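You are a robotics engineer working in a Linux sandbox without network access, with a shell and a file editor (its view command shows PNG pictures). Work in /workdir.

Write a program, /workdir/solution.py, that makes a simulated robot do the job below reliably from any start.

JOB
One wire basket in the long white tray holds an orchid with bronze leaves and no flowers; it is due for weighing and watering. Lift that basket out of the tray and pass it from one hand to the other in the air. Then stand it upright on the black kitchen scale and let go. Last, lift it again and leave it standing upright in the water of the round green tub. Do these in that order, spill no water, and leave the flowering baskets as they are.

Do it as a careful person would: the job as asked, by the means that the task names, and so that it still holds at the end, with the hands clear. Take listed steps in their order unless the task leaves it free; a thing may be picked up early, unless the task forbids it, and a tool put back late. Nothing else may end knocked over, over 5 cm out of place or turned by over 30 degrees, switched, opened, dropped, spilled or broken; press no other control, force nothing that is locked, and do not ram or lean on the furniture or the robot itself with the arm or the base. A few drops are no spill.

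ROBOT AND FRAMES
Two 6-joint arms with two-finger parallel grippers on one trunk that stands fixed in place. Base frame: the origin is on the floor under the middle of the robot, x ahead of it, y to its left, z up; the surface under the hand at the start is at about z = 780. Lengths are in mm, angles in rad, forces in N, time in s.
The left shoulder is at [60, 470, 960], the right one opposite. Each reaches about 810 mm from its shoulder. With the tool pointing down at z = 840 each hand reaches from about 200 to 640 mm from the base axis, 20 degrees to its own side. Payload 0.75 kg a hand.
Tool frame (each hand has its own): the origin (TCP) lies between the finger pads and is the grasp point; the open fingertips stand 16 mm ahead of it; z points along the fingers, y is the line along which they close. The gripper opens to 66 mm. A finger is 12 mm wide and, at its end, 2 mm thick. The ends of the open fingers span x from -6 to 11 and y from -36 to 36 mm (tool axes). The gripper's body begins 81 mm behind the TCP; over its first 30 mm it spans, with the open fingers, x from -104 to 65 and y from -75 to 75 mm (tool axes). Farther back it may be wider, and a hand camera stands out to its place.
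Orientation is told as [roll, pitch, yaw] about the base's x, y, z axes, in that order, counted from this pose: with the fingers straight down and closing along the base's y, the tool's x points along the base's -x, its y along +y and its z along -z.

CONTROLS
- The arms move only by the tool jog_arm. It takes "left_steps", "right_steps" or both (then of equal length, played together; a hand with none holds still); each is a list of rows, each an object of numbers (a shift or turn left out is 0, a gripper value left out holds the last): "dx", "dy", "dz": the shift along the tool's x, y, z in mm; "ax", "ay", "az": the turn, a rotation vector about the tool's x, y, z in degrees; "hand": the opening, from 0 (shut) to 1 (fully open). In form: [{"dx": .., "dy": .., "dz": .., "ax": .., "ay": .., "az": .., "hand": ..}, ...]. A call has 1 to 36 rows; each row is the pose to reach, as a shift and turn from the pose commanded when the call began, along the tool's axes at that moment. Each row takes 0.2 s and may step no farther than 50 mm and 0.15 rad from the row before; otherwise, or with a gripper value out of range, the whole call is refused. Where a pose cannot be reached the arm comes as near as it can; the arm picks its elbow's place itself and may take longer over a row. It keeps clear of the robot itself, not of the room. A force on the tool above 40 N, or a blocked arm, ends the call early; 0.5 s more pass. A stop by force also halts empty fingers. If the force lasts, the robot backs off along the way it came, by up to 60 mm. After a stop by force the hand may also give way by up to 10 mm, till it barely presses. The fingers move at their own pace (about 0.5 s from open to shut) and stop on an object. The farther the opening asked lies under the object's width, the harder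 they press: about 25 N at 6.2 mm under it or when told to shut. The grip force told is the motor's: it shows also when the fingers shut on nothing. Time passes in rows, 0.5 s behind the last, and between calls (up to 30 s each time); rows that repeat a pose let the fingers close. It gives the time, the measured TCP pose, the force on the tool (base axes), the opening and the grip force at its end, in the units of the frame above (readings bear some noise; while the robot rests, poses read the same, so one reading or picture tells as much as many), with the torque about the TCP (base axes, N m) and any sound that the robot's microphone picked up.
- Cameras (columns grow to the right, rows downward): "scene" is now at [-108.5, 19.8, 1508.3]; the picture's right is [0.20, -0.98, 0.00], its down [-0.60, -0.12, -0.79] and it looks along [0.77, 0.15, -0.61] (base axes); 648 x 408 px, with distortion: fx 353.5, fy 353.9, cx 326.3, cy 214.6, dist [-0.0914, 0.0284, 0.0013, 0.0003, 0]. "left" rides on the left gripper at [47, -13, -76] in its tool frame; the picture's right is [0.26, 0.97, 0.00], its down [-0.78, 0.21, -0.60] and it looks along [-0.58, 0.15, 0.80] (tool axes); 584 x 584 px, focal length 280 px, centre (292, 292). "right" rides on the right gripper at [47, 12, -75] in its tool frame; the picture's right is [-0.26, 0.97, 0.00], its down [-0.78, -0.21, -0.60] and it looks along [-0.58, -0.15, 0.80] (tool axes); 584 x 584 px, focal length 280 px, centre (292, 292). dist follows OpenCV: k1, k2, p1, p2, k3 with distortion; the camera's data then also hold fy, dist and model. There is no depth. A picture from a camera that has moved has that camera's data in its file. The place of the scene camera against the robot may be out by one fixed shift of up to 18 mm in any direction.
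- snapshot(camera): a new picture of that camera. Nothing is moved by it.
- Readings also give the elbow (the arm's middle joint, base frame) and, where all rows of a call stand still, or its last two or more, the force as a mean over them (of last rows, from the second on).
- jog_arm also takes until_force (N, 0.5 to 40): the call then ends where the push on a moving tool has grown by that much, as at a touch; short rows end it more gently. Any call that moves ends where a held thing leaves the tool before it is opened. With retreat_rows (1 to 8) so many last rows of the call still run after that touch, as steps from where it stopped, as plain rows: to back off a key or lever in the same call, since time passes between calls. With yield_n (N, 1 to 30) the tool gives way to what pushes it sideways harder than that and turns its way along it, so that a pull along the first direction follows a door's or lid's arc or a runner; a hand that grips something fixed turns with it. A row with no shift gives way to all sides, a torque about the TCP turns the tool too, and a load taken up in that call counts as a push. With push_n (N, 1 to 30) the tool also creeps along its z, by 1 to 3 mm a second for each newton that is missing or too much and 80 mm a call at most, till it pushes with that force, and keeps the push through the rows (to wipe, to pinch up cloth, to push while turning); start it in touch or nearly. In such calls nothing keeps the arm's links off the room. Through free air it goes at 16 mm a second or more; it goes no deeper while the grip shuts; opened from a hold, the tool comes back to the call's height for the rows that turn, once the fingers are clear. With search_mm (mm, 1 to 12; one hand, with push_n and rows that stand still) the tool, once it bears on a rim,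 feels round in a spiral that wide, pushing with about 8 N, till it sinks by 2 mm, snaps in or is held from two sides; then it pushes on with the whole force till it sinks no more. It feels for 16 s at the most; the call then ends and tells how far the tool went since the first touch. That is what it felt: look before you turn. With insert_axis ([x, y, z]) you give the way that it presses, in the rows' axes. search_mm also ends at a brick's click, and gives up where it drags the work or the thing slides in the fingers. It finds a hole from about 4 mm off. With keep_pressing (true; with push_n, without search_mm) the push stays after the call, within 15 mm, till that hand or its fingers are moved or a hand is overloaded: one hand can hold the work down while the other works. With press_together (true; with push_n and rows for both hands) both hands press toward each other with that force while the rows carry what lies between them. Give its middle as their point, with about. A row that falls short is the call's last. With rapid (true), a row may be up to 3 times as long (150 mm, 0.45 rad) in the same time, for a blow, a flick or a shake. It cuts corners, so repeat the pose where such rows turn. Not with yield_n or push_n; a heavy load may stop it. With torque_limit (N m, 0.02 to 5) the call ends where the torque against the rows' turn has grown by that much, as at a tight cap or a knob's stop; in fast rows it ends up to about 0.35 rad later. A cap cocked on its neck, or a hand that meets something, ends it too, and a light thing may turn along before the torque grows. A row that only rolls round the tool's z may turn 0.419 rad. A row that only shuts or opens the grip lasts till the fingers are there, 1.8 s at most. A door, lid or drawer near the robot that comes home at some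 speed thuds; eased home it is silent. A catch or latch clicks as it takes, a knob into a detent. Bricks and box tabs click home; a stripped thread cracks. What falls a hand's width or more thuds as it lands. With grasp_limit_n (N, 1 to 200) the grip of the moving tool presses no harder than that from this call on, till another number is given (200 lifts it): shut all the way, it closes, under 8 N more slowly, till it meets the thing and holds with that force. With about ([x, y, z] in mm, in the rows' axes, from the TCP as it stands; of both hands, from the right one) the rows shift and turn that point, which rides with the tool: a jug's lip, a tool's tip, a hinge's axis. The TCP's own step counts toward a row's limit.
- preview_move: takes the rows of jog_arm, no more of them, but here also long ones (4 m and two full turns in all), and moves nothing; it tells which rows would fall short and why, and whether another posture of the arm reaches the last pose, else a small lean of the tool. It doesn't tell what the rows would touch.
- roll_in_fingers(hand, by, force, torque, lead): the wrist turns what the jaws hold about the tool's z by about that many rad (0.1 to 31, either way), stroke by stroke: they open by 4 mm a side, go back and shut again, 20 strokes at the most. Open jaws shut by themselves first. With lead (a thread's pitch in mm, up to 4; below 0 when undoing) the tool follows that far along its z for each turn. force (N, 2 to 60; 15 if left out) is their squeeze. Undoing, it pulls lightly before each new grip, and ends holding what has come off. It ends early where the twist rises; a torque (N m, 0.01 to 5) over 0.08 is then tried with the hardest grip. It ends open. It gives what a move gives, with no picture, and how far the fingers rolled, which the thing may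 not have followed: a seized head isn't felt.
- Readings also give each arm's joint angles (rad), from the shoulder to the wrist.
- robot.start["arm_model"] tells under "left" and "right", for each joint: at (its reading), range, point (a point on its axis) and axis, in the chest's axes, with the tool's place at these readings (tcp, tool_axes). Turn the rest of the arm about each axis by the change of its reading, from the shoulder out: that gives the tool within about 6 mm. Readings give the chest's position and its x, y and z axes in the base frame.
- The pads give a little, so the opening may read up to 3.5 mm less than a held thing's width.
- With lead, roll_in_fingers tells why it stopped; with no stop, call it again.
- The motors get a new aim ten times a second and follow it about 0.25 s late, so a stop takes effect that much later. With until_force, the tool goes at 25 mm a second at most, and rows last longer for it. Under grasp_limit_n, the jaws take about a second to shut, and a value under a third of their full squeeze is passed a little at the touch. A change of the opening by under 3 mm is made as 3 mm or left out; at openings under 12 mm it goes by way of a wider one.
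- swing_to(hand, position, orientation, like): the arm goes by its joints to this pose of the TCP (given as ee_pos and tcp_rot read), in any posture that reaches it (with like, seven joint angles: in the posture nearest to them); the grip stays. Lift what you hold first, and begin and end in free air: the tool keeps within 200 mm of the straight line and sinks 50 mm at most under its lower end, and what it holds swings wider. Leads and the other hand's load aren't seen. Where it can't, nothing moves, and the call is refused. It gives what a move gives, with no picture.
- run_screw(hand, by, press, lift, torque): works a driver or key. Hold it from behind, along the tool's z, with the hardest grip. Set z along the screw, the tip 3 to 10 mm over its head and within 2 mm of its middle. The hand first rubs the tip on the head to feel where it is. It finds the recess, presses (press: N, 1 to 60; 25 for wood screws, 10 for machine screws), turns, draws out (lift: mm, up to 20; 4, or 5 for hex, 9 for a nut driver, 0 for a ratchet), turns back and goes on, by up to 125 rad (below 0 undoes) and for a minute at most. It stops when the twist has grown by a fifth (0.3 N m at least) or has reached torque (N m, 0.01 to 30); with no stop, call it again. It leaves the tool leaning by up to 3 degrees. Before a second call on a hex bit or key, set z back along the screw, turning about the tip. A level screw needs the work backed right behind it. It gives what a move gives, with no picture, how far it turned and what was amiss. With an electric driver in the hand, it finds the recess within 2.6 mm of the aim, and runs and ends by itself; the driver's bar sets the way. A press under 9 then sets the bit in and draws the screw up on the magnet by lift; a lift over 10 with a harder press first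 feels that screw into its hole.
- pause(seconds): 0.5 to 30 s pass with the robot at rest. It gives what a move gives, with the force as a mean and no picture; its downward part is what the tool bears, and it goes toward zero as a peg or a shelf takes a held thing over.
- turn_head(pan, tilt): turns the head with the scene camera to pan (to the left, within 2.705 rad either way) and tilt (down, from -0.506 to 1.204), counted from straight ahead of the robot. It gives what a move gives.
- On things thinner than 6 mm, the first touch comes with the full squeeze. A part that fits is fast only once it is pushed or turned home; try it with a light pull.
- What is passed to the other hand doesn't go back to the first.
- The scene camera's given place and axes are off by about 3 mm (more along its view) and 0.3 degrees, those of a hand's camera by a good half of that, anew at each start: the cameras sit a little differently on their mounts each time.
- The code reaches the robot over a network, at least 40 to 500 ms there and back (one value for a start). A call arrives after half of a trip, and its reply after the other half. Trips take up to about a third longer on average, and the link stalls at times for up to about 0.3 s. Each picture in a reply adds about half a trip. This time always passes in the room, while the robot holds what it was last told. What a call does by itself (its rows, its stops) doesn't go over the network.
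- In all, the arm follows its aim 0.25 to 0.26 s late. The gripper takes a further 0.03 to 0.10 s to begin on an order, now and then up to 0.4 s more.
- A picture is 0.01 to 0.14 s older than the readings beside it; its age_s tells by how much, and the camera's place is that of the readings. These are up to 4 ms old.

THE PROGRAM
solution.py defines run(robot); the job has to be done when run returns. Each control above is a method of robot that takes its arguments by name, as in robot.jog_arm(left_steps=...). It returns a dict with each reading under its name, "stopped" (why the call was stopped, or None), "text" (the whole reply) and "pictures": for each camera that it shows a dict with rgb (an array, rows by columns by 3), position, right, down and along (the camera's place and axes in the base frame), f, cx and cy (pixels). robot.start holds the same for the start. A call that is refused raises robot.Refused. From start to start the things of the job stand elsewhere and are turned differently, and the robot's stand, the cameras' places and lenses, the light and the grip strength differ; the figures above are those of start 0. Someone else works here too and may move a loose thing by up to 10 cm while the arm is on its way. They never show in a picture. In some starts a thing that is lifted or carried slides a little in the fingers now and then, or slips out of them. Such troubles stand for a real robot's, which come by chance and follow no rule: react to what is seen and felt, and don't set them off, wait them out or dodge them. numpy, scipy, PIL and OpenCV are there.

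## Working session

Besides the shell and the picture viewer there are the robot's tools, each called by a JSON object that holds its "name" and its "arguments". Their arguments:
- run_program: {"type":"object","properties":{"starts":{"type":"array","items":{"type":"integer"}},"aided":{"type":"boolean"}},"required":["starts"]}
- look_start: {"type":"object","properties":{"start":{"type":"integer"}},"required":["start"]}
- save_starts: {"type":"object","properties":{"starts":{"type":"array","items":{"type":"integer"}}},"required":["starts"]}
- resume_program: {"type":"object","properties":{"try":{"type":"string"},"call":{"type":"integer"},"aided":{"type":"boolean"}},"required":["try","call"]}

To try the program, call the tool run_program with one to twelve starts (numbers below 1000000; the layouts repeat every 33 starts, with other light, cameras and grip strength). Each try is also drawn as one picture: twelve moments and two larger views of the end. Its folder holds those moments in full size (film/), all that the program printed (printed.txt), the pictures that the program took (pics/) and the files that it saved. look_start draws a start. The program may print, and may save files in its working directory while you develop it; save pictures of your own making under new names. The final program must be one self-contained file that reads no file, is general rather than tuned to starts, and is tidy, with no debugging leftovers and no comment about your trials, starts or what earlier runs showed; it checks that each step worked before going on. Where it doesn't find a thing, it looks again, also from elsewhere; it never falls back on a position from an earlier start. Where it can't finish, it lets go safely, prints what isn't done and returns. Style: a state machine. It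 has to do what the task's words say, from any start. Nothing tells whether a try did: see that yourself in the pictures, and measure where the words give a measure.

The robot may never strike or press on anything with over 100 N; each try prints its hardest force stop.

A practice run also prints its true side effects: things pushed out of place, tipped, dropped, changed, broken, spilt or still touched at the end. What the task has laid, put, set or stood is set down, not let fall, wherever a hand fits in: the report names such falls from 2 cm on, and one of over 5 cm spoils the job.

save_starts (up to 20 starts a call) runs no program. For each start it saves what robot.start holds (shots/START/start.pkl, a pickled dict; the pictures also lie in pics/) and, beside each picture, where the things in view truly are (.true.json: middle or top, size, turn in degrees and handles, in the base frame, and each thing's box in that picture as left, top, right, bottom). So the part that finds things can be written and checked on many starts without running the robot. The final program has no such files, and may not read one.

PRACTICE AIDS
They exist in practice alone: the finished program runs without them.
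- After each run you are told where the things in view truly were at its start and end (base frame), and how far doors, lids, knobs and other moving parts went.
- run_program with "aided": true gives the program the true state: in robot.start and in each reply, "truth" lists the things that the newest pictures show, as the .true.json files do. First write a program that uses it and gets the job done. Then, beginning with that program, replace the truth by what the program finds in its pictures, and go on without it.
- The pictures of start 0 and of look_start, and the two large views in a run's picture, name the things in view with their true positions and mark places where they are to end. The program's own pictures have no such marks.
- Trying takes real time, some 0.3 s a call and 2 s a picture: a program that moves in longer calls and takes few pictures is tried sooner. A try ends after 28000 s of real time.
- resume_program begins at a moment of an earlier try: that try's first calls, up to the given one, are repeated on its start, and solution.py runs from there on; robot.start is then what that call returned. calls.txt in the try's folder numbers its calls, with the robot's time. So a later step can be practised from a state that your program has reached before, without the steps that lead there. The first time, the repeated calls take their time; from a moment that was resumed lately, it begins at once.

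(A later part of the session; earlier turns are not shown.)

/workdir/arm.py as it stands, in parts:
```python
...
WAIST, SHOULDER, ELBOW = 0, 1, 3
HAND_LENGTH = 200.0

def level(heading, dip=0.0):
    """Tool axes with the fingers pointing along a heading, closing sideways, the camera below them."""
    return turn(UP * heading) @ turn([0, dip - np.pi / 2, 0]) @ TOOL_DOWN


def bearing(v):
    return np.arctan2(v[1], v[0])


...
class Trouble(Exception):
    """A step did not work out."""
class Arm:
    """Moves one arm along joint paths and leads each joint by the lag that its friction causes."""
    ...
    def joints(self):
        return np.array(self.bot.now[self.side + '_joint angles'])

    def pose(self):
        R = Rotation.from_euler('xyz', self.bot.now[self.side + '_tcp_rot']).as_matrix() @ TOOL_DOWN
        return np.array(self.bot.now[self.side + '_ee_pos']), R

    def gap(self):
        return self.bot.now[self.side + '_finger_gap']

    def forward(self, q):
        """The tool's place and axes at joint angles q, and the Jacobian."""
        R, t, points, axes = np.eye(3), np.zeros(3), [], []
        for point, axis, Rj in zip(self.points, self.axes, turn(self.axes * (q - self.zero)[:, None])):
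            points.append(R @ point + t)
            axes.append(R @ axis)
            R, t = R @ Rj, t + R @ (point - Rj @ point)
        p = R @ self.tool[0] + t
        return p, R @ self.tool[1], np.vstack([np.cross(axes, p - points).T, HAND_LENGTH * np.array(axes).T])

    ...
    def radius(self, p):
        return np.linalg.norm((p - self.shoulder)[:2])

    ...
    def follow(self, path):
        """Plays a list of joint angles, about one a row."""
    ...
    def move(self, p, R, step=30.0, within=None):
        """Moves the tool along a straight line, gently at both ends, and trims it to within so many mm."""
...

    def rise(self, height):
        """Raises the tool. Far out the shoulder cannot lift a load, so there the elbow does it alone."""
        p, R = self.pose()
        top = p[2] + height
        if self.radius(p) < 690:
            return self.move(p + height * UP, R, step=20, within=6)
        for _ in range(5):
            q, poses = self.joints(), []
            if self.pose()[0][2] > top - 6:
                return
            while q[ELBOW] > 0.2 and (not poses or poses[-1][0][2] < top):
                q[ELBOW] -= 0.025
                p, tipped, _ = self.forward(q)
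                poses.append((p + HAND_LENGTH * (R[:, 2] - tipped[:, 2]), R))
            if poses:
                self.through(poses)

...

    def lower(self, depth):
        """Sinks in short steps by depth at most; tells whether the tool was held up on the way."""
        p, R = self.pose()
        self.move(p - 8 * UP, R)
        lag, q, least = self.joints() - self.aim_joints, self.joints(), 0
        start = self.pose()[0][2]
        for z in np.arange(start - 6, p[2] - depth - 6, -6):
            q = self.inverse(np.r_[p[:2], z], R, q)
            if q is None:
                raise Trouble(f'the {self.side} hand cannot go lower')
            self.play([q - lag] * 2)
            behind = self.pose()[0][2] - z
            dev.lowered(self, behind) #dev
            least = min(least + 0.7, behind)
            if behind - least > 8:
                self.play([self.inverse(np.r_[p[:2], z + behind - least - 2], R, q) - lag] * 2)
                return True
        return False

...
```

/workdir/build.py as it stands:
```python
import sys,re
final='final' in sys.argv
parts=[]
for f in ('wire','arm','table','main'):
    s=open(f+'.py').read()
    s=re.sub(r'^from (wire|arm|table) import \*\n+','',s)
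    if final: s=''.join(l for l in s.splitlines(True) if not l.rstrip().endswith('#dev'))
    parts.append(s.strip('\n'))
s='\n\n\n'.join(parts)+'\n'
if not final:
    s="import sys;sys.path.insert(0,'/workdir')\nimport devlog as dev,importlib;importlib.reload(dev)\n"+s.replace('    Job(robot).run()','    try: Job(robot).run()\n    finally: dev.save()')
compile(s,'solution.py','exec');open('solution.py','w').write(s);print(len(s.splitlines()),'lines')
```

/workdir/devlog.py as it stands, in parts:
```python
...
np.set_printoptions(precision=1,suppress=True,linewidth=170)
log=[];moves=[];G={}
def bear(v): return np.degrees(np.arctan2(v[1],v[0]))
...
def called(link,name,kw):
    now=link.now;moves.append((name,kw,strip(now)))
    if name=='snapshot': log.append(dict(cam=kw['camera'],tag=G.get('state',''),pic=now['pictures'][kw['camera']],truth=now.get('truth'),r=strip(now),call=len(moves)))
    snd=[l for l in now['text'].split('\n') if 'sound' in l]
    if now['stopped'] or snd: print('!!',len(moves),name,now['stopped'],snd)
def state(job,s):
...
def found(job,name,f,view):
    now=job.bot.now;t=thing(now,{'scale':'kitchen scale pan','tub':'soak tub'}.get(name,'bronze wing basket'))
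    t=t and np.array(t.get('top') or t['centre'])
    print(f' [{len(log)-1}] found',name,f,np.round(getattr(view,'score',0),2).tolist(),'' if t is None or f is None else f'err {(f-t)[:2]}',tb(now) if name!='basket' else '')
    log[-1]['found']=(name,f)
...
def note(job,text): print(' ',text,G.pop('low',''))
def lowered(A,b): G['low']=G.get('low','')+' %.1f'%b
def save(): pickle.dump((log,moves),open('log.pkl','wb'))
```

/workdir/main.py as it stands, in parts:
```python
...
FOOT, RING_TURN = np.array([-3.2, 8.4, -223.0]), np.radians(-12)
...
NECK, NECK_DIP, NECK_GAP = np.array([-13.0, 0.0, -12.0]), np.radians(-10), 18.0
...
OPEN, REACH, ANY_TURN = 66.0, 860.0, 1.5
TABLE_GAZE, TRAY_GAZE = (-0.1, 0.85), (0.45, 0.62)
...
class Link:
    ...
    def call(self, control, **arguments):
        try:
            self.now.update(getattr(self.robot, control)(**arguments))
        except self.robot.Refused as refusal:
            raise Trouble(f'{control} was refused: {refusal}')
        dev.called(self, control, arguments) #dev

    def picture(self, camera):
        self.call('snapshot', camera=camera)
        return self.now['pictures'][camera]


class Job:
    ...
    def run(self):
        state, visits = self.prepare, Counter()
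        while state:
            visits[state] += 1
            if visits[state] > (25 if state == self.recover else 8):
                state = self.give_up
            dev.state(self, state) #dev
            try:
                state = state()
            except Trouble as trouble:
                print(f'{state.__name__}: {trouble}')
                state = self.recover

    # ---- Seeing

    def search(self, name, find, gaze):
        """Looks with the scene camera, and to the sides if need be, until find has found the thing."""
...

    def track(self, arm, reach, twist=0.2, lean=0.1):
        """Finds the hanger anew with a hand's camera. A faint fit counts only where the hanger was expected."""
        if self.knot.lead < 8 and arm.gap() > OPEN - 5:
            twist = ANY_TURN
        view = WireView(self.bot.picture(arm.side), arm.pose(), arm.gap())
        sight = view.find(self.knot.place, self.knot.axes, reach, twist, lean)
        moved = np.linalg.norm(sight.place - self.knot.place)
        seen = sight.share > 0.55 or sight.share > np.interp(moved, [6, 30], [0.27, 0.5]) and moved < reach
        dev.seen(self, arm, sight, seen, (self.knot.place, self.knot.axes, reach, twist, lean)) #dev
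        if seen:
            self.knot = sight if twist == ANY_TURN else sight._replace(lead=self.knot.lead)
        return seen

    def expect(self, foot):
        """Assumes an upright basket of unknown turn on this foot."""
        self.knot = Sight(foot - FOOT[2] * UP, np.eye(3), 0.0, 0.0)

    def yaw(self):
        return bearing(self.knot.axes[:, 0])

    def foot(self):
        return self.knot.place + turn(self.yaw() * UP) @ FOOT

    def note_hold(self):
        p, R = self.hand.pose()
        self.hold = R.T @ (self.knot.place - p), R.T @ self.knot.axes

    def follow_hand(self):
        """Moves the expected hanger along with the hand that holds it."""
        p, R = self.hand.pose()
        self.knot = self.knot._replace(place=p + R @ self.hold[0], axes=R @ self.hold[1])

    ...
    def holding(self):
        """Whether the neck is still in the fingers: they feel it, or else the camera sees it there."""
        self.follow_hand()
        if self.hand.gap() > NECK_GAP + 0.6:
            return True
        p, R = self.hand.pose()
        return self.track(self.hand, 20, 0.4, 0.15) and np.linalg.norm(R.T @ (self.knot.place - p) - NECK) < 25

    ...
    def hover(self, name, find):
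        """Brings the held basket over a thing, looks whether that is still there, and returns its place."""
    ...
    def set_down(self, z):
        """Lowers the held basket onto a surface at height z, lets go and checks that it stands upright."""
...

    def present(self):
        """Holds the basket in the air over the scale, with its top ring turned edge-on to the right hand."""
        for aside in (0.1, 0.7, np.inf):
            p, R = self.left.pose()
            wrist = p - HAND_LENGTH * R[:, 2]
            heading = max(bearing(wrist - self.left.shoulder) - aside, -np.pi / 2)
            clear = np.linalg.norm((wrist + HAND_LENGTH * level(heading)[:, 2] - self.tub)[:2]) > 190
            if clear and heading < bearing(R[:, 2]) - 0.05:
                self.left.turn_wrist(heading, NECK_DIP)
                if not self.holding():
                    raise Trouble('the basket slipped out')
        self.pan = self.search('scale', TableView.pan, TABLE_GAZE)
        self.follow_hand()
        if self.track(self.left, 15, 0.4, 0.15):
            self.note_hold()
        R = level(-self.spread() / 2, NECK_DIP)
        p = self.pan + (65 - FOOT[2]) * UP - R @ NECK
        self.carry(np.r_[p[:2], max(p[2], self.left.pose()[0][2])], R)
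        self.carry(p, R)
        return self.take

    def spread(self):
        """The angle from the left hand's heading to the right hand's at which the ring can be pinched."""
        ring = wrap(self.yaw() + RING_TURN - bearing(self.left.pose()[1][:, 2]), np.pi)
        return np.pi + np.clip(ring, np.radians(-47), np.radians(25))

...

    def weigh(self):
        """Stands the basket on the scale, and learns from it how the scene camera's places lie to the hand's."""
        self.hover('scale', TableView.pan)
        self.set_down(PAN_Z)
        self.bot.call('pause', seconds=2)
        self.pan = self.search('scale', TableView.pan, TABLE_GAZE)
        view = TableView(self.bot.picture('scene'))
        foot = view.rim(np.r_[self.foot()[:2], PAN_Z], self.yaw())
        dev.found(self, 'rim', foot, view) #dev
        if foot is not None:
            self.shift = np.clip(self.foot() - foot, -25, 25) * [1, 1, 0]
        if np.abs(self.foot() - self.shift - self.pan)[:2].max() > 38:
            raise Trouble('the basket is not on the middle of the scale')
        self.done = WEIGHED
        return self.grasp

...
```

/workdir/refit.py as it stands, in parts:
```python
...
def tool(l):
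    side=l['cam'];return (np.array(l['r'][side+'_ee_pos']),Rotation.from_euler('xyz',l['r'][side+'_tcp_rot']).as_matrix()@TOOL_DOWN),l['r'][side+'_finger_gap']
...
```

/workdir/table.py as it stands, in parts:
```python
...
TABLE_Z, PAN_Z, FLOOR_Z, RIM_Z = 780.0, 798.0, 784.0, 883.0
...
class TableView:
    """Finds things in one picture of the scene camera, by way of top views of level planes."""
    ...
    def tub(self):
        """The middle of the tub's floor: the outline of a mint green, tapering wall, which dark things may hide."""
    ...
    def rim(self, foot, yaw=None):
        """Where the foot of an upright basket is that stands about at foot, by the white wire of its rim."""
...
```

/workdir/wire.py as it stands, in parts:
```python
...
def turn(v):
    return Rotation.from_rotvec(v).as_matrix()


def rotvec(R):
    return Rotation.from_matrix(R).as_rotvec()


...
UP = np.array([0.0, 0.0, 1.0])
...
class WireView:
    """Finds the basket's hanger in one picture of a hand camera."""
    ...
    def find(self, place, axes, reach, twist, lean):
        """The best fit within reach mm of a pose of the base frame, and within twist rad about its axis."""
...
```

```bash
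cd /workdir; cat > mv.py <<'E'
import sys,glob,pickle,numpy as np
np.set_printoptions(precision=0,suppress=True,linewidth=200)
log,moves=pickle.load(open(glob.glob(f'runs/{sys.argv[1]}/log.pkl')[0],'rb'))
a,b=int(sys.argv[2]),int(sys.argv[3])
for i,(n,kw,r) in enumerate(moves,1):
    if not a<=i<=b or n in('snapshot','turn_head','pause'): continue
    s=kw.get('hand') or ('left' if 'left_steps' in kw else 'right');rows=kw.get(s+'_steps',[{}]);l=rows[-1]
    print(i,s[0],'t%.0f'%r['time'],len(rows),np.array([l.get(k,0) for k in('dx','dy','dz','ax','ay','az')]),'->',np.array(r[s+'_ee_pos']),'q',np.degrees(r[s+'_joint angles'])[[0,1,3,4,5,6]],'F',np.array(r[s+'_contact_force']),'gap',r[s+'_finger_gap'],(r['stopped'] or '')[:48],'short' if 'out of reach' in r['text'] else '')
E
grep -v '^!!' runs/011_start0/printed.txt | cut -c1-190 | head -42; python3 mv.py 011_start0 15 45
```

```text
== prepare t=0 call 0 gaps 66.0 66.0 N 0.1 0.0
 [0] found scale [433.   22.5 798. ] 0.7300000190734863 err [5.  2.5]  TRUE [ 766.  220. 1007.] yaw 59 tilt 0 foot 784
 [1] found tub [ 532.5 -200.   784. ] [0.7200000286102295, 0.9399999976158142] err [2.5 0. ]  TRUE [ 766.  220. 1007.] yaw 59 tilt 0 foot 784
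== locate t=5 call 4 gaps 66.0 66.0 N 0.1 0.0
 [2] found basket [752.5 217.5 784. ] 0 err [-4.5 -3.5] 
== approach t=8 call 6 gaps 66.0 66.0 N 0.1 0.0
 [3] L ok 0.86 6 [ 748.3  196.7 1016.4] d23 tool [ 12.  -20.5 159.7] yaw 58 up [-3.9 -4.3] head -20 gap 66.0  TRUE [ 766.  220. 1007.] yaw 59 tilt 0 foot 784
== grasp t=16 call 9 gaps 66.0 66.0 N 0.1 0.1
 [4] L ok 0.83 6 [ 750.7  203.7 1018.6] d8 tool [ 3.1  5.  88.7] yaw 60 up [-2.1 -5.4] head -1 gap 66.0  TRUE [ 766.  220. 1007.] yaw 59 tilt 0 foot 784
 [5] L ok 0.85 4 [ 750.4  205.3 1014.9] d4 tool [-1.1  1.1 31.1] yaw 59 up [-2.4 -5.2] head -2 gap 66.0  TRUE [ 766.  220. 1007.] yaw 59 tilt 0 foot 784
 [6] L ok 0.76 1 [ 749.5  206.  1011.2] d4 tool [-10.1   1.9 -13.4] yaw 59 up [-2.3 -5.3] head -2 gap 66.0  TRUE [ 766.  220. 1007.] yaw 59 tilt 0 foot 784
== lift t=35 call 16 gaps 21.5 66.0 N 14.3 0.0
== present t=39 call 17 gaps 20.2 66.0 N 9.4 0.1
 [7] found scale [433.  25. 798.] 0.6800000071525574 err [5. 5.]  TRUE [ 605.   28. 1114.] yaw -40 tilt 6 foot 884
 [8] L ok 0.57 13 [ 578.8   26.1 1094.9] d8 tool [ -4.1  -4.2 -19.1] yaw -51 up [-4.   1.6] head -90 gap 20.0  TRUE [ 605.   28. 1113.] yaw -40 tilt 6 foot 884
present: stopped in row 3 (left hand): the force on the tool passed its limit at 40 N (the readings are from after the stop); the commanded pose is now the measured one
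== recover t=56 call 24 gaps 20.0 66.0 N 9.5 0.0
== lift t=56 call 24 gaps 20.0 66.0 N 9.5 0.0
== present t=59 call 25 gaps 20.0 66.0 N 9.2 0.1
 [9] found scale [433.  25. 798.] 0.6800000071525574 err [5. 5.]  TRUE [ 602.   27. 1141.] yaw -41 tilt 6 foot 912
 [10] L ok 0.62 15 [ 577.6   25.4 1120.8] d1 tool [ -3.4  -4.3 -20.2] yaw -50 up [-3.3  0.3] head -90 gap 20.0  TRUE [ 602.   27. 1141.] yaw -41 tilt 6 foot 912
present: stopped in row 3 (left hand): the force on the tool passed its limit at 40 N (the readings are from after the stop); the commanded pose is now the measured one
== recover t=63 call 28 gaps 20.0 66.0 N 9.6 0.1
== lift t=63 call 28 gaps 20.0 66.0 N 9.6 0.1
== present t=65 call 29 gaps 20.0 66.0 N 9.2 0.0
 [11] found scale [433.  25. 798.] 0.6800000071525574 err [5. 5.]  TRUE [ 605.   24. 1125.] yaw -41 tilt 8 foot 896
 [12] L ok 0.62 15 [ 579.6   24.7 1102.7] d3 tool [ -1.1  -4.5 -21.7] yaw -49 up [-1.1 -2.5] head -90 gap 20.0  TRUE [ 605.   24. 1125.] yaw -41 tilt 8 foot 896
present: stopped in row 3 (left hand): the force on the tool passed its limit at 40 N (the readings are from after the stop); the commanded pose is now the measured one
== recover t=69 call 32 gaps 20.0 66.0 N 9.3 0.0
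== lift t=69 call 32 gaps 20.0 66.0 N 9.3 0.0
== present t=71 call 33 gaps 20.0 66.0 N 8.9 0.0
 [13] found scale [433.  25. 798.] 0.6800000071525574 err [5. 5.]  TRUE [ 603.   24. 1131.] yaw -41 tilt 10 foot 901
 [14] L ok 0.61 14 [ 579.8   23.4 1110.1] d0 tool [ -1.5  -4.4 -21.5] yaw -49 up [ 0.8 -3.8] head -90 gap 20.0  TRUE [ 603.   24. 1131.] yaw -41 tilt 10 foot 901
present: stopped in row 3 (left hand): the force on the tool passed its limit at 40 N (the readings are from after the stop); the commanded pose is now the measured one
== recover t=75 call 36 gaps 20.0 66.0 N 10.0 0.1
== lift t=75 call 36 gaps 20.0 66.0 N 10.0 0.1
== present t=78 call 37 gaps 20.0 66.0 N 9.5 0.1
 [15] found scale [433.  25. 798.] 0.6700000166893005 err [5. 5.]  TRUE [ 603.   23. 1125.] yaw -42 tilt 13 foot 893
 [16] L ok 0.53 11 [ 581.6   23.8 1102.3] d3 tool [  1.   -4.6 -23.1] yaw -49 up [ 4.6 -6.1] head -90 gap 20.0  TRUE [ 603.   23. 1124.] yaw -42 tilt 13 foot 892
present: stopped in row 3 (left hand): the force on the tool passed its limit at 40 N (the readings are from after the stop); the commanded pose is now the measured one
== recover t=82 call 40 gaps 19.5 66.0 N 6.9 0.1
== lift t=82 call 40 gaps 19.5 66.0 N 6.9 0.1
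16 l t35 3 [0 0 0 0 0 0] -> [ 766.  207. 1004.] q [ 27.  59.  50.  43. -38. -43.] F [-8.  3.  3.] gap 21.5  
17 l t39 15 [-95.  -6.  31.   0.  -0.   1.] -> [ 781.  199. 1091.] q [ 27.  59.  32.  67. -28. -70.] F [-24.  10.   0.] gap 20.2  
18 l t44 17 [ -12. -101.  -28.   31.   -2.   -7.] -> [ 751.   98. 1094.] q [ 27.  59.  31. -28. -12.  28.] F [-2. -1.  1.] gap 20.0  
19 l t47 15 [  -6. -113.  -35.   34.    0.   -7.] -> [ 660.   22. 1091.] q [ 27.  59.  32. -74. -42.  77.] F [ 7. -4. -2.] gap 20.0  
20 l t50 10 [ -2. -76. -15.  22.   0.  -4.] -> [ 583.    7. 1094.] q [ 27.  59.  31. -79. -64.  85.] F [-22.  10.  -4.] gap 20.0  
24 l t56 7 [ -6. -61.  -0.   5.  -0.   0.] -> [ 580.    4. 1052.] q [ 27.  60.  37. -78. -65.  81.] F [-26.  14.  -4.] gap 20.0 stopped in row 3 (left hand): the force on the t 
25 l t59 9 [-65.  -1.   9.  -0.  -1.   1.] -> [ 582.    5. 1121.] q [ 27.  60.  25. -83. -63.  92.] F [-27.  14.  -5.] gap 20.0  
28 l t63 7 [-25. -66.  -1.   5.  -2.   2.] -> [ 585.    2. 1082.] q [ 27.  61.  29. -82. -63.  88.] F [-29.  16.  -4.] gap 20.0 stopped in row 3 (left hand): the force on the t 
29 l t65 5 [-21.  -1.   2.   0.  -0.  -0.] -> [ 584.    3. 1104.] q [ 27.  61.  25. -84. -63.  93.] F [-28.  14.  -5.] gap 20.0  
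32 l t69 7 [-21. -68.  -2.   5.  -2.   2.] -> [ 585.   -0. 1064.] q [ 27.  62.  30. -83. -63.  90.] F [-25.  14.  -4.] gap 20.0 stopped in row 3 (left hand): the force on the t 
33 l t71 8 [-43.  -4.   3.  -0.  -0.  -0.] -> [ 584.    2. 1110.] q [ 27.  62.  20. -87. -63.  99.] F [-22.  11.  -4.] gap 20.0  
36 l t75 7 [-17. -67.  -4.   5.  -2.   3.] -> [ 588.   -2. 1056.] q [ 27.  63.  26. -86. -63.  95.] F [-22.  12.  -4.] gap 20.0 stopped in row 3 (left hand): the force on the t 
37 l t78 9 [-46.  -9.   1.   0.  -0.  -1.] -> [ 586.    1. 1104.] q [ 27.  65.  14. -91. -63. 107.] F [ 1. -1. -2.] gap 20.0  
40 l t82 8 [  0. -66.  -6.   5.  -2.   3.] -> [ 591.   -4. 1025.] q [ 27.  66.  25. -89. -63. 100.] F [-13.   8.  -7.] gap 19.5 stopped in row 3 (left hand): the force on the t 
41 l t85 12 [-78. -26.  -4.   0.  -0.   0.] -> [ 588.   -1. 1076.] q [ 27.  65.  18. -94. -63. 112.] F [  6.  -4. -14.] gap 19.5  
42 l t87 6 [-30. -12.  -3.   0.  -1.   2.] -> [ 587.    0. 1087.] q [ 27.  65.  15. -94. -63. 112.] F [ 10.  -6. -16.] gap 19.5  short
43 l t88 5 [-50. -22.  -6.   0.  -1.   2.] -> [ 590.   -1. 1066.] q [ 27.  66.  15. -96. -63. 114.] F [-4.  2. -6.] gap 19.5 stopped in row 3 (left hand): the arm was blocke 
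44 l t90 5 [-49. -22.  -6.   0.  -1.   2.] -> [ 592.   -2. 1042.] q [ 27.  67.  16. -98. -64. 116.] F [ 3. -1. -5.] gap 19.5 stopped in row 5 (left hand): the arm was blocke 
45 l t92 3 [ 9.  0. -0.  0.  0. -0.] -> [ 591.   -2. 1009.] q [ 27.  66.  23. -96. -64. 111.] F [-28.  13.  -0.] gap 19.5 stopped in row 3 (left hand): the force on the t 
```

```bash
cd /workdir; cut -c1-190 runs/011_start7/printed.txt | head -42
```

```text
== prepare t=0 call 0 gaps 65.9 65.9 N 0.1 0.0
 [0] found scale [390.5  32.5 798. ] 0.8600000143051147 err [12.5 12.5]  TRUE [ 675.  236. 1007.] yaw 169 tilt 0 foot 784
 [1] found tub [ 487.5 -190.   784. ] [0.7400000095367432, 0.949999988079071] err [ 7.5 10. ]  TRUE [ 675.  236. 1007.] yaw 169 tilt 0 foot 784
== locate t=4 call 4 gaps 65.9 65.9 N 0.1 0.0
 [2] found basket [692.5 240.  784. ] 0 err [15.5 13. ] 
== approach t=7 call 6 gaps 65.9 65.9 N 0.1 0.0
 [3] L ok 0.80 1 [ 668.6  259.4 1009. ] d31 tool [ 15.1  11.7 126.3] yaw 83 up [-4.4  1.3] head -20 gap 65.9  TRUE [ 675.  236. 1007.] yaw 169 tilt 0 foot 784
== grasp t=13 call 9 gaps 65.9 65.9 N 0.0 0.1
 [4] L ok 0.89 4 [ 673.2  255.7 1013.1] d7 tool [ 2.1  0.6 93.2] yaw 172 up [-4.3  0.7] head -39 gap 65.9  TRUE [ 675.  236. 1007.] yaw 169 tilt 0 foot 784
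 [5] L ok 0.84 4 [ 672.6  252.7 1010.7] d4 tool [-3.5 -4.3 32.7] yaw 172 up [-3.8  0.6] head -39 gap 65.9  TRUE [ 675.  236. 1007.] yaw 169 tilt 0 foot 784
 [6] L ok 0.81 5 [ 671.7  251.2 1008.8] d3 tool [-10.7  -1.4 -12.3] yaw 173 up [-3.   0.4] head -39 gap 65.9  TRUE [ 675.  236. 1007.] yaw 169 tilt 0 foot 784
== lift t=29 call 16 gaps 19.8 65.9 N 3.3 0.1
 [7] L ok 0.57 17 [ 673.1  250.5 1105.3] d4 tool [-14.1  -1.1 -10.9] yaw -175 up [-2.  -0.4] head -39 gap 18.6  TRUE [ 678.  236. 1102.] yaw 182 tilt 2 foot 877
== present t=33 call 19 gaps 18.6 65.9 N 4.5 0.2
 [8] L ok 0.58 17 [ 645.8  218.8 1115.2] d11 tool [-19.6  -0.3  -5.9] yaw 173 up [-3.4  0.5] head -52 gap 18.6  TRUE [ 647.  206. 1105.] yaw 170 tilt 2 foot 879
 [9] L ok 0.53 15 [ 529.4  179.9 1114.9] d8 tool [-15.6  -0.6  -6.6] yaw 135 up [-2.1 -0.5] head -90 gap 18.6  TRUE [ 530.  168. 1106.] yaw 132 tilt 4 foot 879
 [10] found scale [390.5  32.5 798. ] 0.8600000143051147 err [12.5 12.5]  TRUE [ 530.  168. 1107.] yaw 132 tilt 3 foot 880
 [11] L NO 0.44 13 [ 531.   172.2 1127.1] d22 tool [-25.3   1.6   3.1] yaw 134 up [-5.6  9.9] head -90 gap 18.6  TRUE [ 530.  168. 1107.] yaw 132 tilt 3 foot 881
 [12] L ok 0.53 14 [ 487.7  137.2 1121.7] d10 tool [-17.7   0.7  -6.1] yaw 130 up [-1.5  0.7] head -93 gap 18.6  TRUE [ 485.  126. 1110.] yaw 129 tilt 4 foot 884
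 [13] L ok 0.51 14 [ 408.9   44.4 1122.9] d14 tool [-20.9   1.5  -3.2] yaw 125 up [-0.7  1.3] head -99 gap 18.6  TRUE [ 404.   37. 1107.] yaw 123 tilt 4 foot 880
 [14] L ok 0.51 14 [ 389.4   25.8 1116. ] d12 tool [-17.8  -0.1  -4. ] yaw 125 up [-1.8 -0.2] head -100 gap 18.6  TRUE [ 386.   18. 1104.] yaw 121 tilt 4 foot 876
 [15] L ok 0.51 15 [ 389.9   24.8 1096.1] d13 tool [-18.9   0.2  -3.4] yaw 125 up [-2.1  0.5] head -100 gap 18.6  TRUE [ 386.   18. 1083.] yaw 121 tilt 4 foot 856
== take t=56 call 34 gaps 18.6 65.9 N 4.7 0.1
 [16] R ok 0.61 0 [ 377.1   10.  1076.7] d29 tool [ 15.1  16.5 116.5] yaw 33 up [-2.2 -2.8] head 105 gap 65.9  TRUE [ 386.   18. 1080.] yaw 121 tilt 4 foot 853
 [17] R ok 0.65 3 [ 376.6   12.8 1077. ] d3 tool [11.  -3.2 75.4] yaw 123 up [-2.7 -3.7] head 105 gap 65.9  TRUE [ 386.   18. 1079.] yaw 121 tilt 4 foot 852
 [18] R ok 0.54 2 [ 377.    12.9 1076.4] d1 tool [23.6 -2.5 39.3] yaw 122 up [-3.  -4.6] head 105 gap 65.9  TRUE [ 385.   18. 1079.] yaw 121 tilt 4 foot 852
 [19] R ok 0.43 3 [ 377.6   14.  1075.2] d2 tool [33.3 -3.6  7.8] yaw 121 up [-2.1 -3.6] head 105 gap 65.9  TRUE [ 385.   18. 1078.] yaw 121 tilt 4 foot 851
 [20] R ok 0.45 3 [ 377.6   14.4 1074.7] d1 tool [31.5 -1.3  5.9] yaw 121 up [-2.  -3.5] head 104 gap 65.9  TRUE [ 385.   18. 1078.] yaw 121 tilt 4 foot 850
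== hand_over t=81 call 45 gaps 18.6 2.3 N 4.6 24.2
 [21] L NO 0.48 14 [ 388.8   21.1 1096.3] d19 tool [-23.7   0.3   1.2] yaw 122 up [-2.4  0.8] head -100 gap 18.6  TRUE [ 385.   18. 1077.] yaw 121 tilt 4 foot 850
 [22] L ok 0.53 18 [ 387.4   28.1 1096.6] d16 tool [-23.8  -3.3  -5.1] yaw 121 up [-1.7  1. ] head -100 gap 33.6  TRUE [ 384.   18. 1087.] yaw 119 tilt 4 foot 860
  pinch test True 14.2 
 [23] L ok 0.67 1 [ 389.2   31.6 1101.6] d6 tool [ -1.8  -3.  100.6] yaw 121 up [-1.6  2.3] head -100 gap 65.7  TRUE [ 384.   18. 1091.] yaw 119 tilt 4 foot 863
== weigh t=98 call 55 gaps 65.7 2.3 N 0.0 23.8
 [24] found scale [390.5  32.5 798. ] 0.7200000286102295 err [12.5 12.5]  TRUE [ 384.   18. 1094.] yaw 119 tilt 4 foot 866
 [25] found scale [390.5  32.5 798. ] 0.7200000286102295 err [12.5 12.5]  TRUE [ 402.   43. 1094.] yaw 118 tilt 4 foot 866
  touched True at 0.1  0.5 1.0 0.2 0.7 1.0 1.5 0.4 0.9 1.0 2.1 7.8 13.6
 [26] R ok 0.70 0 [ 389.    47.4 1018.9] d8 tool [ 15.3   4.1 123.2] yaw 116 up [-2.3 -0.4] head 103 gap 65.9  TRUE [ 397.   56. 1021.] yaw 117 tilt 0 foot 798
 [27] found scale [390.5  32.5 798. ] 0.7900000214576721 err [12.5 12.5]  TRUE [ 397.   56. 1021.] yaw 117 tilt 0 foot 798
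 [28] found rim [395.  60. 798.] 0.25 err [ 4. 11.]  TRUE [ 397.   56. 1021.] yaw 117 tilt 0 foot 798
== grasp t=125 call 79 gaps 65.7 65.9 N 0.0 0.1
 [29] R ok 0.81 7 [ 388.8   55.6 1022.3] d9 tool [13.2  7.2 92.6] yaw 117 up [-2.7  0.6] head 70 gap 65.9  TRUE [ 397.   56. 1021.] yaw 117 tilt 0 foot 798
```

```bash
cd /workdir; cat > tq.py <<'E'
import sys,glob,pickle,numpy as np
from arm import *
np.set_printoptions(precision=1,suppress=True,linewidth=200)
log,moves=pickle.load(open(glob.glob(f'runs/{sys.argv[1]}/log.pkl')[0],'rb'))
class B: now=log[0]['r']
arms={s:Arm(B,s) for s in('left','right')}
a,b=int(sys.argv[2]),int(sys.argv[3]);last={}
for i,(n,kw,r) in enumerate(moves,1):
    if n in('snapshot','turn_head','pause'): continue
    s=kw.get('hand') or ('left' if 'left_steps' in kw else 'right');A=arms[s];q=np.array(r[s+'_joint angles']);dq=q-last.get(s,q);last[s]=q
    if not a<=i<=b: continue
    p,R,J=A.forward(q);tau=J[:3].T@np.array(r[s+'_contact_force'])/1000+J[3:].T@np.array(r[s+'_wrist_torque'])/HAND_LENGTH
    load=J[2]*-3.5/1000
    print(i,s[0],'q',np.degrees(q)[[0,1,3,4,5,6]].round(),'dq',np.degrees(dq)[[1,3]],'tau',tau[[0,1,3,4,5,6]],'load',load[[1,3]],'|F| %.0f'%np.linalg.norm(r[s+'_contact_force']),'gap',r[s+'_finger_gap'],'STOP' if r['stopped'] else '')
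E
python3 tq.py 011_start0 9 45; echo; python3 tq.py 010_start18 1 26; echo; python3 tq.py 011_start7 14 33
```

```text
10 l q [ 33.  41.  85.  39. -55. -31.] dq [ 12.6 -27.4] tau [-2.  -3.4  0.9  0.7 -2.3 -0. ] load [2.3 1.4] |F| 19 gap 66.0 
12 l q [ 29.  49.  69.  39. -46. -35.] dq [  8.  -16.4] tau [-1.8 -3.6  0.5  0.5 -2.6 -0. ] load [2.5 1.5] |F| 22 gap 66.0 
14 l q [ 27.  58.  50.  43. -38. -42.] dq [  9.4 -18.1] tau [-1.  -4.4 -0.4  0.2 -2.9 -0. ] load [2.6 1.6] |F| 28 gap 66.0 
16 l q [ 27.  59.  50.  43. -38. -43.] dq [ 0.2 -0.4] tau [-0.5 -2.9 -1.1 -0.4 -1.5 -0.4] load [2.6 1.6] |F| 9 gap 21.5 
17 l q [ 27.  59.  32.  67. -28. -70.] dq [  0.3 -17.8] tau [-1.2 -3.8 -1.  -0.2 -2.6 -0.1] load [2.7 1.7] |F| 26 gap 20.2 
18 l q [ 27.  59.  31. -28. -12.  28.] dq [ 0.6 -1.3] tau [ 1.1 -0.6 -0.2 -0.   0.1 -0. ] load [2.7 1.7] |F| 2 gap 20.0 
19 l q [ 27.  59.  32. -74. -42.  77.] dq [-0.1  0.6] tau [-0.9  2.2  0.9 -0.2  1.4 -0. ] load [2.6 1.6] |F| 8 gap 20.0 
20 l q [ 27.  59.  31. -79. -64.  85.] dq [-0.1 -0.6] tau [ 4.4 -0.6  0.7 -0.6 -3.9 -0. ] load [2.4 1.4] |F| 24 gap 20.0 
24 l q [ 27.  60.  37. -78. -65.  81.] dq [0.5 5.7] tau [ 5.1 -0.   1.6 -1.1 -5.4 -0. ] load [2.4 1.4] |F| 29 gap 20.0 STOP
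25 l q [ 27.  60.  25. -83. -63.  92.] dq [ -0.1 -12. ] tau [ 5.8 -1.4  0.1 -0.2 -6.   0. ] load [2.4 1.4] |F| 31 gap 20.0 
28 l q [ 27.  61.  29. -82. -63.  88.] dq [0.9 4.5] tau [ 5.3 -1.5  0.5 -0.5 -6.2 -0. ] load [2.4 1.4] |F| 33 gap 20.0 STOP
29 l q [ 27.  61.  25. -84. -63.  93.] dq [ 0.1 -4.4] tau [ 6.  -1.5  0.1 -0.2 -6.  -0. ] load [2.4 1.4] |F| 31 gap 20.0 
32 l q [ 27.  62.  30. -83. -63.  90.] dq [1.  4.7] tau [ 5.  -0.6  0.9 -0.6 -5.4 -0.1] load [2.4 1.4] |F| 29 gap 20.0 STOP
33 l q [ 27.  62.  20. -87. -63.  99.] dq [ 0.1 -9.1] tau [ 4.6 -1.4 -0.3  0.2 -4.7 -0. ] load [2.4 1.4] |F| 25 gap 20.0 
36 l q [ 27.  63.  26. -86. -63.  95.] dq [1.7 5.8] tau [ 4.4 -0.2  0.8 -0.4 -4.9 -0.1] load [2.4 1.4] |F| 26 gap 20.0 STOP
37 l q [ 27.  65.  14. -91. -63. 107.] dq [  1.4 -12. ] tau [-0.1  1.5  0.8 -0.4  0.2 -0.1] load [2.4 1.3] |F| 2 gap 20.0 
40 l q [ 27.  66.  25. -89. -63. 100.] dq [ 0.9 11. ] tau [ 2.7  3.3  2.3 -1.  -3.1 -0.2] load [2.4 1.4] |F| 16 gap 19.5 STOP
41 l q [ 27.  65.  18. -94. -63. 112.] dq [-1.3 -7.4] tau [-1.3 10.2  5.5 -2.4  1.1 -0.1] load [2.4 1.4] |F| 16 gap 19.5 
42 l q [ 27.  65.  15. -94. -63. 112.] dq [ 0.3 -2.5] tau [-1.6 12.1  6.6 -3.   1.6 -0.1] load [2.4 1.4] |F| 20 gap 19.5 
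43 l q [ 27.  66.  15. -96. -63. 114.] dq [1.3 0.1] tau [ 0.4  3.1  1.7 -0.7 -0.6 -0.1] load [2.4 1.4] |F| 7 gap 19.5 STOP
44 l q [ 27.  67.  16. -98. -64. 116.] dq [1.4 0.3] tau [-1.5  3.1  1.5 -0.7  0.9 -0.2] load [2.4 1.4] |F| 6 gap 19.5 STOP
45 l q [ 27.  66.  23. -96. -64. 111.] dq [-1.1  7.4] tau [ 5.9 -1.5  0.4  0.2 -5.3 -0.2] load [2.4 1.4] |F| 31 gap 19.5 STOP

1 l q [ 23.   7. 108.  54. -37. -47.] dq [0. 0.] tau [-0.4 -2.1 -2.2 -0.5 -0.3 -0.1] load [1.9 1.6] |F| 6 gap 66.0 
2 r q [ 19. -15. 123. -94. -39.  83.] dq [0. 0.] tau [-1.5  2.  -2.6  0.8  1.9  0.1] load [1.4 1.5] |F| 15 gap 66.0 
3 l q [ 17.  40.  88.  29. -53. -22.] dq [ 33.3 -19.4] tau [-0.7 -3.5  0.5  0.3 -1.3 -0.1] load [2.3 1.5] |F| 15 gap 66.0 
4 l q [ 12.  49.  74.  25. -46. -21.] dq [  8.8 -14.4] tau [-0.5 -3.5  0.4  0.3 -2.   0. ] load [2.5 1.5] |F| 19 gap 66.0 
5 l q [ 11.  58.  54.  29. -36. -27.] dq [  9.6 -20.5] tau [-0.8 -5.  -0.8  0.1 -2.7 -0. ] load [2.6 1.6] |F| 26 gap 66.0 
6 l q [ 11.  58.  53.  30. -36. -28.] dq [ 0.  -0.1] tau [-0.7  1.1  0.8  0.2  0.5  0. ] load [2.6 1.6] |F| 2 gap 66.0 
7 l q [ 11.  58.  54.  29. -36. -27.] dq [0.  0.5] tau [ 0.5  2.8  0.1 -0.1  1.4  0.1] load [2.6 1.6] |F| 18 gap 66.0 
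8 l q [ 11.  58.  54.  29. -36. -27.] dq [0.  0.2] tau [ 0.4  4.9  1.2 -0.1  1.6 -0.1] load [2.6 1.6] |F| 19 gap 66.0 
9 l q [ 11.  58.  54.  29. -36. -27.] dq [-0.1  0.1] tau [ 1.1  5.5  1.2 -0.   2.   0. ] load [2.6 1.6] |F| 22 gap 66.0 
10 l q [ 11.  58.  53.  30. -36. -28.] dq [ 0.  -1.2] tau [-0.6  4.5  3.1  0.4  0.5 -0.1] load [2.6 1.6] |F| 8 gap 66.0 
11 l q [ 11.  58.  53.  30. -35. -28.] dq [-0.1 -0.1] tau [-0.7 -0.1  0.4  0.2 -0.8 -0. ] load [2.6 1.6] |F| 7 gap 20.5 
12 l q [ 11.  59.  38.  50. -23. -51.] dq [  0.5 -15.3] tau [-0.2  9.4  5.7  0.7  1.2  0. ] load [2.7 1.7] |F| 13 gap 20.4 
13 l q [ 11.  59.  36.  49. -22. -49.] dq [ 0.1 -2.1] tau [0.  7.  4.3 0.6 1.1 0.1] load [2.7 1.7] |F| 9 gap 20.4 
14 l q [ 11.  59.  35. -10. -15.  10.] dq [-0.1 -0.8] tau [ 1.8  7.8  3.7 -0.1  1.8  0.1] load [2.7 1.7] |F| 21 gap 20.4 
15 l q [ 11.  59.  35. -71. -39.  72.] dq [-0.1  0.2] tau [ 1.1  6.   3.9 -0.9  0.3  0.1] load [2.6 1.6] |F| 10 gap 20.4 
16 l q [ 11.  59.  34. -79. -80.  84.] dq [-0.1 -0.5] tau [ 0.5  5.   3.  -1.6 -0.5  0.1] load [2.2 1.2] |F| 11 gap 20.3 
17 l q [ 15.  44.  65. -76. -80.  69.] dq [-14.6  30.1] tau [-5.6  7.9  1.1  0.1  5.2  0. ] load [2.  1.2] |F| 29 gap 20.3 
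18 l q [ 24.  27.  95. -68. -76.  52.] dq [-16.8  30.6] tau [-3.3  6.7  0.7  0.3  3.5  0. ] load [1.8 1.2] |F| 20 gap 20.3 
19 l q [ 32.  25. 102. -70. -81.  50.] dq [-2.6  6.7] tau [-3.4  6.5  0.6  0.6  4.1  0.1] load [1.7 1.1] |F| 19 gap 20.3 
20 r q [  32.   20.   81. -102.  -68.   83.] dq [ 35.2 -41.7] tau [ 3.3 -1.   3.2 -1.4 -3.  -0. ] load [1.8 1.3] |F| 19 gap 66.0 
21 r q [  39.   20.   82. -101.  -62.   84.] dq [0.1 0.6] tau [-1.1 -1.3 -2.3  0.8  0.8 -0.1] load [1.9 1.3] |F| 8 gap 66.0 
22 r q [  43.   22.   77. -102.  -58.   88.] dq [ 2.4 -4.8] tau [ 2.4 -0.6  2.9 -1.  -3.  -0. ] load [2.  1.4] |F| 16 gap 66.0 
23 r q [  47.   27.   71. -103.  -55.   91.] dq [ 4.9 -6.6] tau [ 3.3 -1.   3.3 -0.9 -3.7  0.1] load [2.1 1.4] |F| 21 gap 66.0 
24 r q [  47.   27.   70. -103.  -55.   92.] dq [ 0.  -0.6] tau [ 0.2  3.9  3.5 -1.2 -1.   0.1] load [2.1 1.4] |F| 9 gap 66.0 
25 r q [  47.   27.   70. -104.  -55.   92.] dq [-0.1 -0.4] tau [-0.1  3.   2.7 -1.2 -0.2 -0.1] load [2.1 1.4] |F| 7 gap 66.0 
26 r q [  47.   27.   69. -104.  -56.   93.] dq [-0.1 -0.6] tau [-0.5  0.8 -0.   0.1  0.3  0. ] load [2.1 1.4] |F| 3 gap 0.0 

14 l q [ 12.  41.  86. -34. -53.  27.] dq [  5.6 -11.3] tau [ 0.9 -3.5  1.  -0.7 -2.2 -0.1] load [2.3 1.5] |F| 20 gap 65.9 
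16 l q [ 12.  41.  86. -34. -53.  27.] dq [ 0.1 -0.1] tau [ 0.5 -3.7 -0.2 -0.1 -1.8  0.1] load [2.3 1.5] |F| 14 gap 19.8 
17 l q [ 12.  34.  83. -41. -43.  38.] dq [-7.5 -3. ] tau [ 0.1  9.4  6.1 -1.1  1.9  0. ] load [2.3 1.6] |F| 15 gap 18.8 
18 l q [ 12.  32.  82. -41. -43.  37.] dq [-1.8 -0.3] tau [-1.   8.   5.2 -1.   2.  -0.1] load [2.3 1.6] |F| 12 gap 18.6 
20 l q [ 12.  32.  82. -54. -52.  48.] dq [-0.3 -0.1] tau [-1.3  9.   3.8 -0.6  3.2  0.1] load [2.2 1.5] |F| 17 gap 18.6 
22 l q [ 12.  31.  82. -76. -83.  64.] dq [-0.3 -0.1] tau [-2.1  6.9  2.1 -0.7  3.3 -0.1] load [1.8 1.1] |F| 16 gap 18.6 
27 l q [ 18.  27.  88. -74. -81.  61.] dq [-4.2  6. ] tau [-4.4  7.2  0.5  0.2  4.2 -0. ] load [1.8 1.1] |F| 23 gap 18.6 
29 l q [ 32.  25.  93. -69. -74.  57.] dq [-2.5  4.9] tau [-4.4  7.1  0.3  0.5  4.1 -0.1] load [1.8 1.2] |F| 23 gap 18.6 
31 l q [ 35.  25.  93. -69. -73.  57.] dq [0.3 0.1] tau [ 0.9 -1.3  0.5 -0.7 -1.5 -0.1] load [1.8 1.2] |F| 8 gap 18.6 
33 l q [ 35.  27.  94. -67. -75.  53.] dq [2.4 0.9] tau [-0.7 -0.7 -1.1  0.6  0.6 -0. ] load [1.9 1.2] |F| 4 gap 18.6 
```

```bash
cd /workdir; python3 - <<'E'
s=open('arm.py').read()
a=s.index('    def rise(self');b=s.index('    def lower(self')
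s=s[:a]+'''    def flex(self, shoulder, elbow, waist=0.0, yaw=0.0):
        """Turns these joints by so many rad, while the wrist keeps the tool level and turns it by yaw."""
        start, R = self.joints(), self.pose()[1]
        path, change = [start], np.array([waist, shoulder, 0, elbow])
        for share in np.linspace(0, 1, int(max(abs(shoulder) / 0.015, abs(elbow) / 0.025, abs(yaw) / 0.05)) + 2)[1:]:
            q = np.r_[start[:4] + np.where(np.abs(change) > NUDGE, share, 1) * change, path[-1][4:]]
            for _ in range(20):
                _, now, J = self.forward(q)
                wrist = J[3:, 4:] / HAND_LENGTH
                miss = rotvec(turn(share * yaw * UP) @ R @ now.T)
                q[4:] += np.clip(np.linalg.solve(wrist.T @ wrist + 1e-3 * np.eye(3), wrist.T @ miss), -0.2, 0.2)
            path.append(np.clip(q, *self.limits.T))
        self.follow(path[1:])

    def rise(self, height):
        """Raises the tool. Far out the shoulder cannot lift a load, so there the elbow does it alone."""
        p, R = self.pose()
        if self.radius(p) < 690:
            return self.move(p + height * UP, R, step=20, within=6)
        for _ in range(4):
            missing, elbow = p[2] + height - self.pose()[0][2], self.joints()[ELBOW]
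            if missing > 6 and elbow > 0.4:
                self.flex(-NUDGE, -min(missing / FOREARM, elbow - 0.35))

    def draw_in(self):
        """Folds a stretched arm a little. Friction reads as a large force there if shoulder and elbow turn
        against each other, so they take turns: both up, then both down."""
        height = self.pose()[0][2]
        self.flex(-0.12, -NUDGE)
        self.flex(NUDGE, max(self.pose()[0][2] - height - 10, 10) / FOREARM)

'''+s[b:]
s=s.replace("HAND_LENGTH = 200.0","HAND_LENGTH, FOREARM = 200.0, 290.0\nNUDGE = 0.002  # rad: a turn that only decides on which side of its friction a joint rests")
s=s.replace('''    def forward(self, q):''','''    def squeeze(self):
        return self.bot.now[self.side + '_gripper_force']

    def forward(self, q):''')
open('arm.py','w').write(s)

s=open('main.py').read()
a=s.index('    def track(self');b=s.index('    def expect(self')
s=s[:a]+'''    def track(self, arm, reach, twist=0.2, lean=0.1):
        """Finds the hanger anew with a hand's camera. A faint fit counts only near where it was expected.
        Which way the ring stands is voted on by all views until it is sure."""
        old, gripped = self.knot, arm.gap() < OPEN / 1.5
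        view = WireView(self.bot.picture(arm.side), arm.pose(), arm.gap())
        voting = old.lead < 10 and not gripped
        sight = view.find(old.place, old.axes, reach, ANY_TURN if voting else twist, lean)
        lead = old.lead + voting * sight.lead
        if voting and abs(sight.axes[:, 0] @ old.axes[:, 0]) < 0.7:
            lead = abs(old.lead - sight.lead)
            if old.lead > sight.lead:
                sight = view.find(sight.place, old.axes, 8, 0.3, lean)
        if gripped:  # little of the hanger shows then, so its distance is better taken from the grip
            ray, ahead = sight.place - view.place, arm.pose()[1][:, 2]
            sight = sight._replace(place=view.place + ray * ((old.place - view.place) @ ahead) / (ray @ ahead))
        moved = np.linalg.norm(sight.place - old.place)
        seen = sight.share > 0.55 or sight.share > np.interp(moved, [6, 30], [0.27, 0.5]) and moved < reach
        dev.seen(self, arm, sight, seen, (old.place, old.axes, reach, ANY_TURN if voting else twist, lean)) #dev
        if seen:
            self.knot = sight._replace(lead=lead)
        return seen

'''+s[b:]
s=s.replace("if self.hand.gap() > NECK_GAP + 0.6:","if self.hand.squeeze() > 2:")
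s=s.replace('''    def note_hold(self):''','''    def calibrate(self):
        """Learns from the basket over the black scale how the scene camera's places lie to the hand's."""
        view = TableView(self.bot.picture('scene'))
        foot = view.rim(self.foot() - self.shift, self.yaw())
        dev.found(self, 'rim', foot, view) #dev
        if foot is not None:
            self.shift = np.clip(self.foot() - foot, -30, 30)

    def note_hold(self):''')
a=s.index("        for aside in (0.1, 0.7, np.inf):");b=s.index("        R = level(-self.spread() / 2, NECK_DIP)")
s=s[:a]+'''        if self.left.joints()[ELBOW] < 1:
            return self.fold
        self.pan = self.search('scale', TableView.pan, TABLE_GAZE)
        self.follow_hand()
        if self.track(self.left, 15, 0.5, 0.15):
            self.note_hold()
'''+s[b:]
s=s.replace('''    def present(self):''','''    def fold(self):
        """Brings the load in from far out: first round the wrist, clear of the tub, then by folding the arm."""
        p, R = self.left.pose()
        wrist = p - HAND_LENGTH * R[:, 2]
        radial = bearing(wrist - self.left.shoulder)
        clear = max(radial, np.arcsin((self.tub[1] + HAND_LENGTH + 195 - self.left.shoulder[1]) / self.left.radius(wrist)))
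        self.left.flex(-NUDGE, -NUDGE, (clear - radial) * self.left.axes[WAIST][2], clear - 1.6 - bearing(R[:, 2]))
        for _ in range(4):
            if not self.holding():
                raise Trouble('the basket slipped out')
            if self.left.joints()[ELBOW] > 1.02:
                return self.present
            self.left.draw_in()
        raise Trouble('the arm does not fold')

    def present(self):''')
a=s.index('    def weigh(self):');b=s.index("        if np.abs(self.foot() - self.shift - self.pan)")
s=s[:a]+'''    def weigh(self):
        """Stands the basket on the scale and leaves it alone for a moment."""
        self.follow_hand()
        self.calibrate()
        self.hover('scale', TableView.pan)
        self.set_down(PAN_Z)
        self.bot.call('pause', seconds=2)
        self.pan = self.search('scale', TableView.pan, TABLE_GAZE)
        self.calibrate()
'''+s[b:]
s=s.replace("(65 - FOOT[2])","(55 - FOOT[2])")
open('main.py','w').write(s)

s=open('devlog.py').read()
s=s.replace("log=[];moves=[];G={}","log=[];moves=[];G={};out=[]\ndef print(*a): out.append(' '.join(map(str,a)))")
s=s.replace("def save(): ","def save():\n    open('dev.txt','w').write('\\n'.join(out)+'\\n');")
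s=s.replace("np.round(getattr(view,'score',0),2).tolist()","' '.join('%.2f'%x for x in np.ravel(getattr(view,'score',0)))")
s=s.replace("print('!!',len(moves),name,now['stopped'],snd)","print('!!',len(moves),name,(now['stopped'] or '')[:90],snd)")
open('devlog.py','w').write(s)
s=open('main.py').read()
s=s.replace("""                state = self.recover

""","""                dev.note(self, f'TROUBLE {trouble}') #dev
                state = self.recover

""")
open('main.py','w').write(s)
E
python3 build.py
```

```text
935 lines
```

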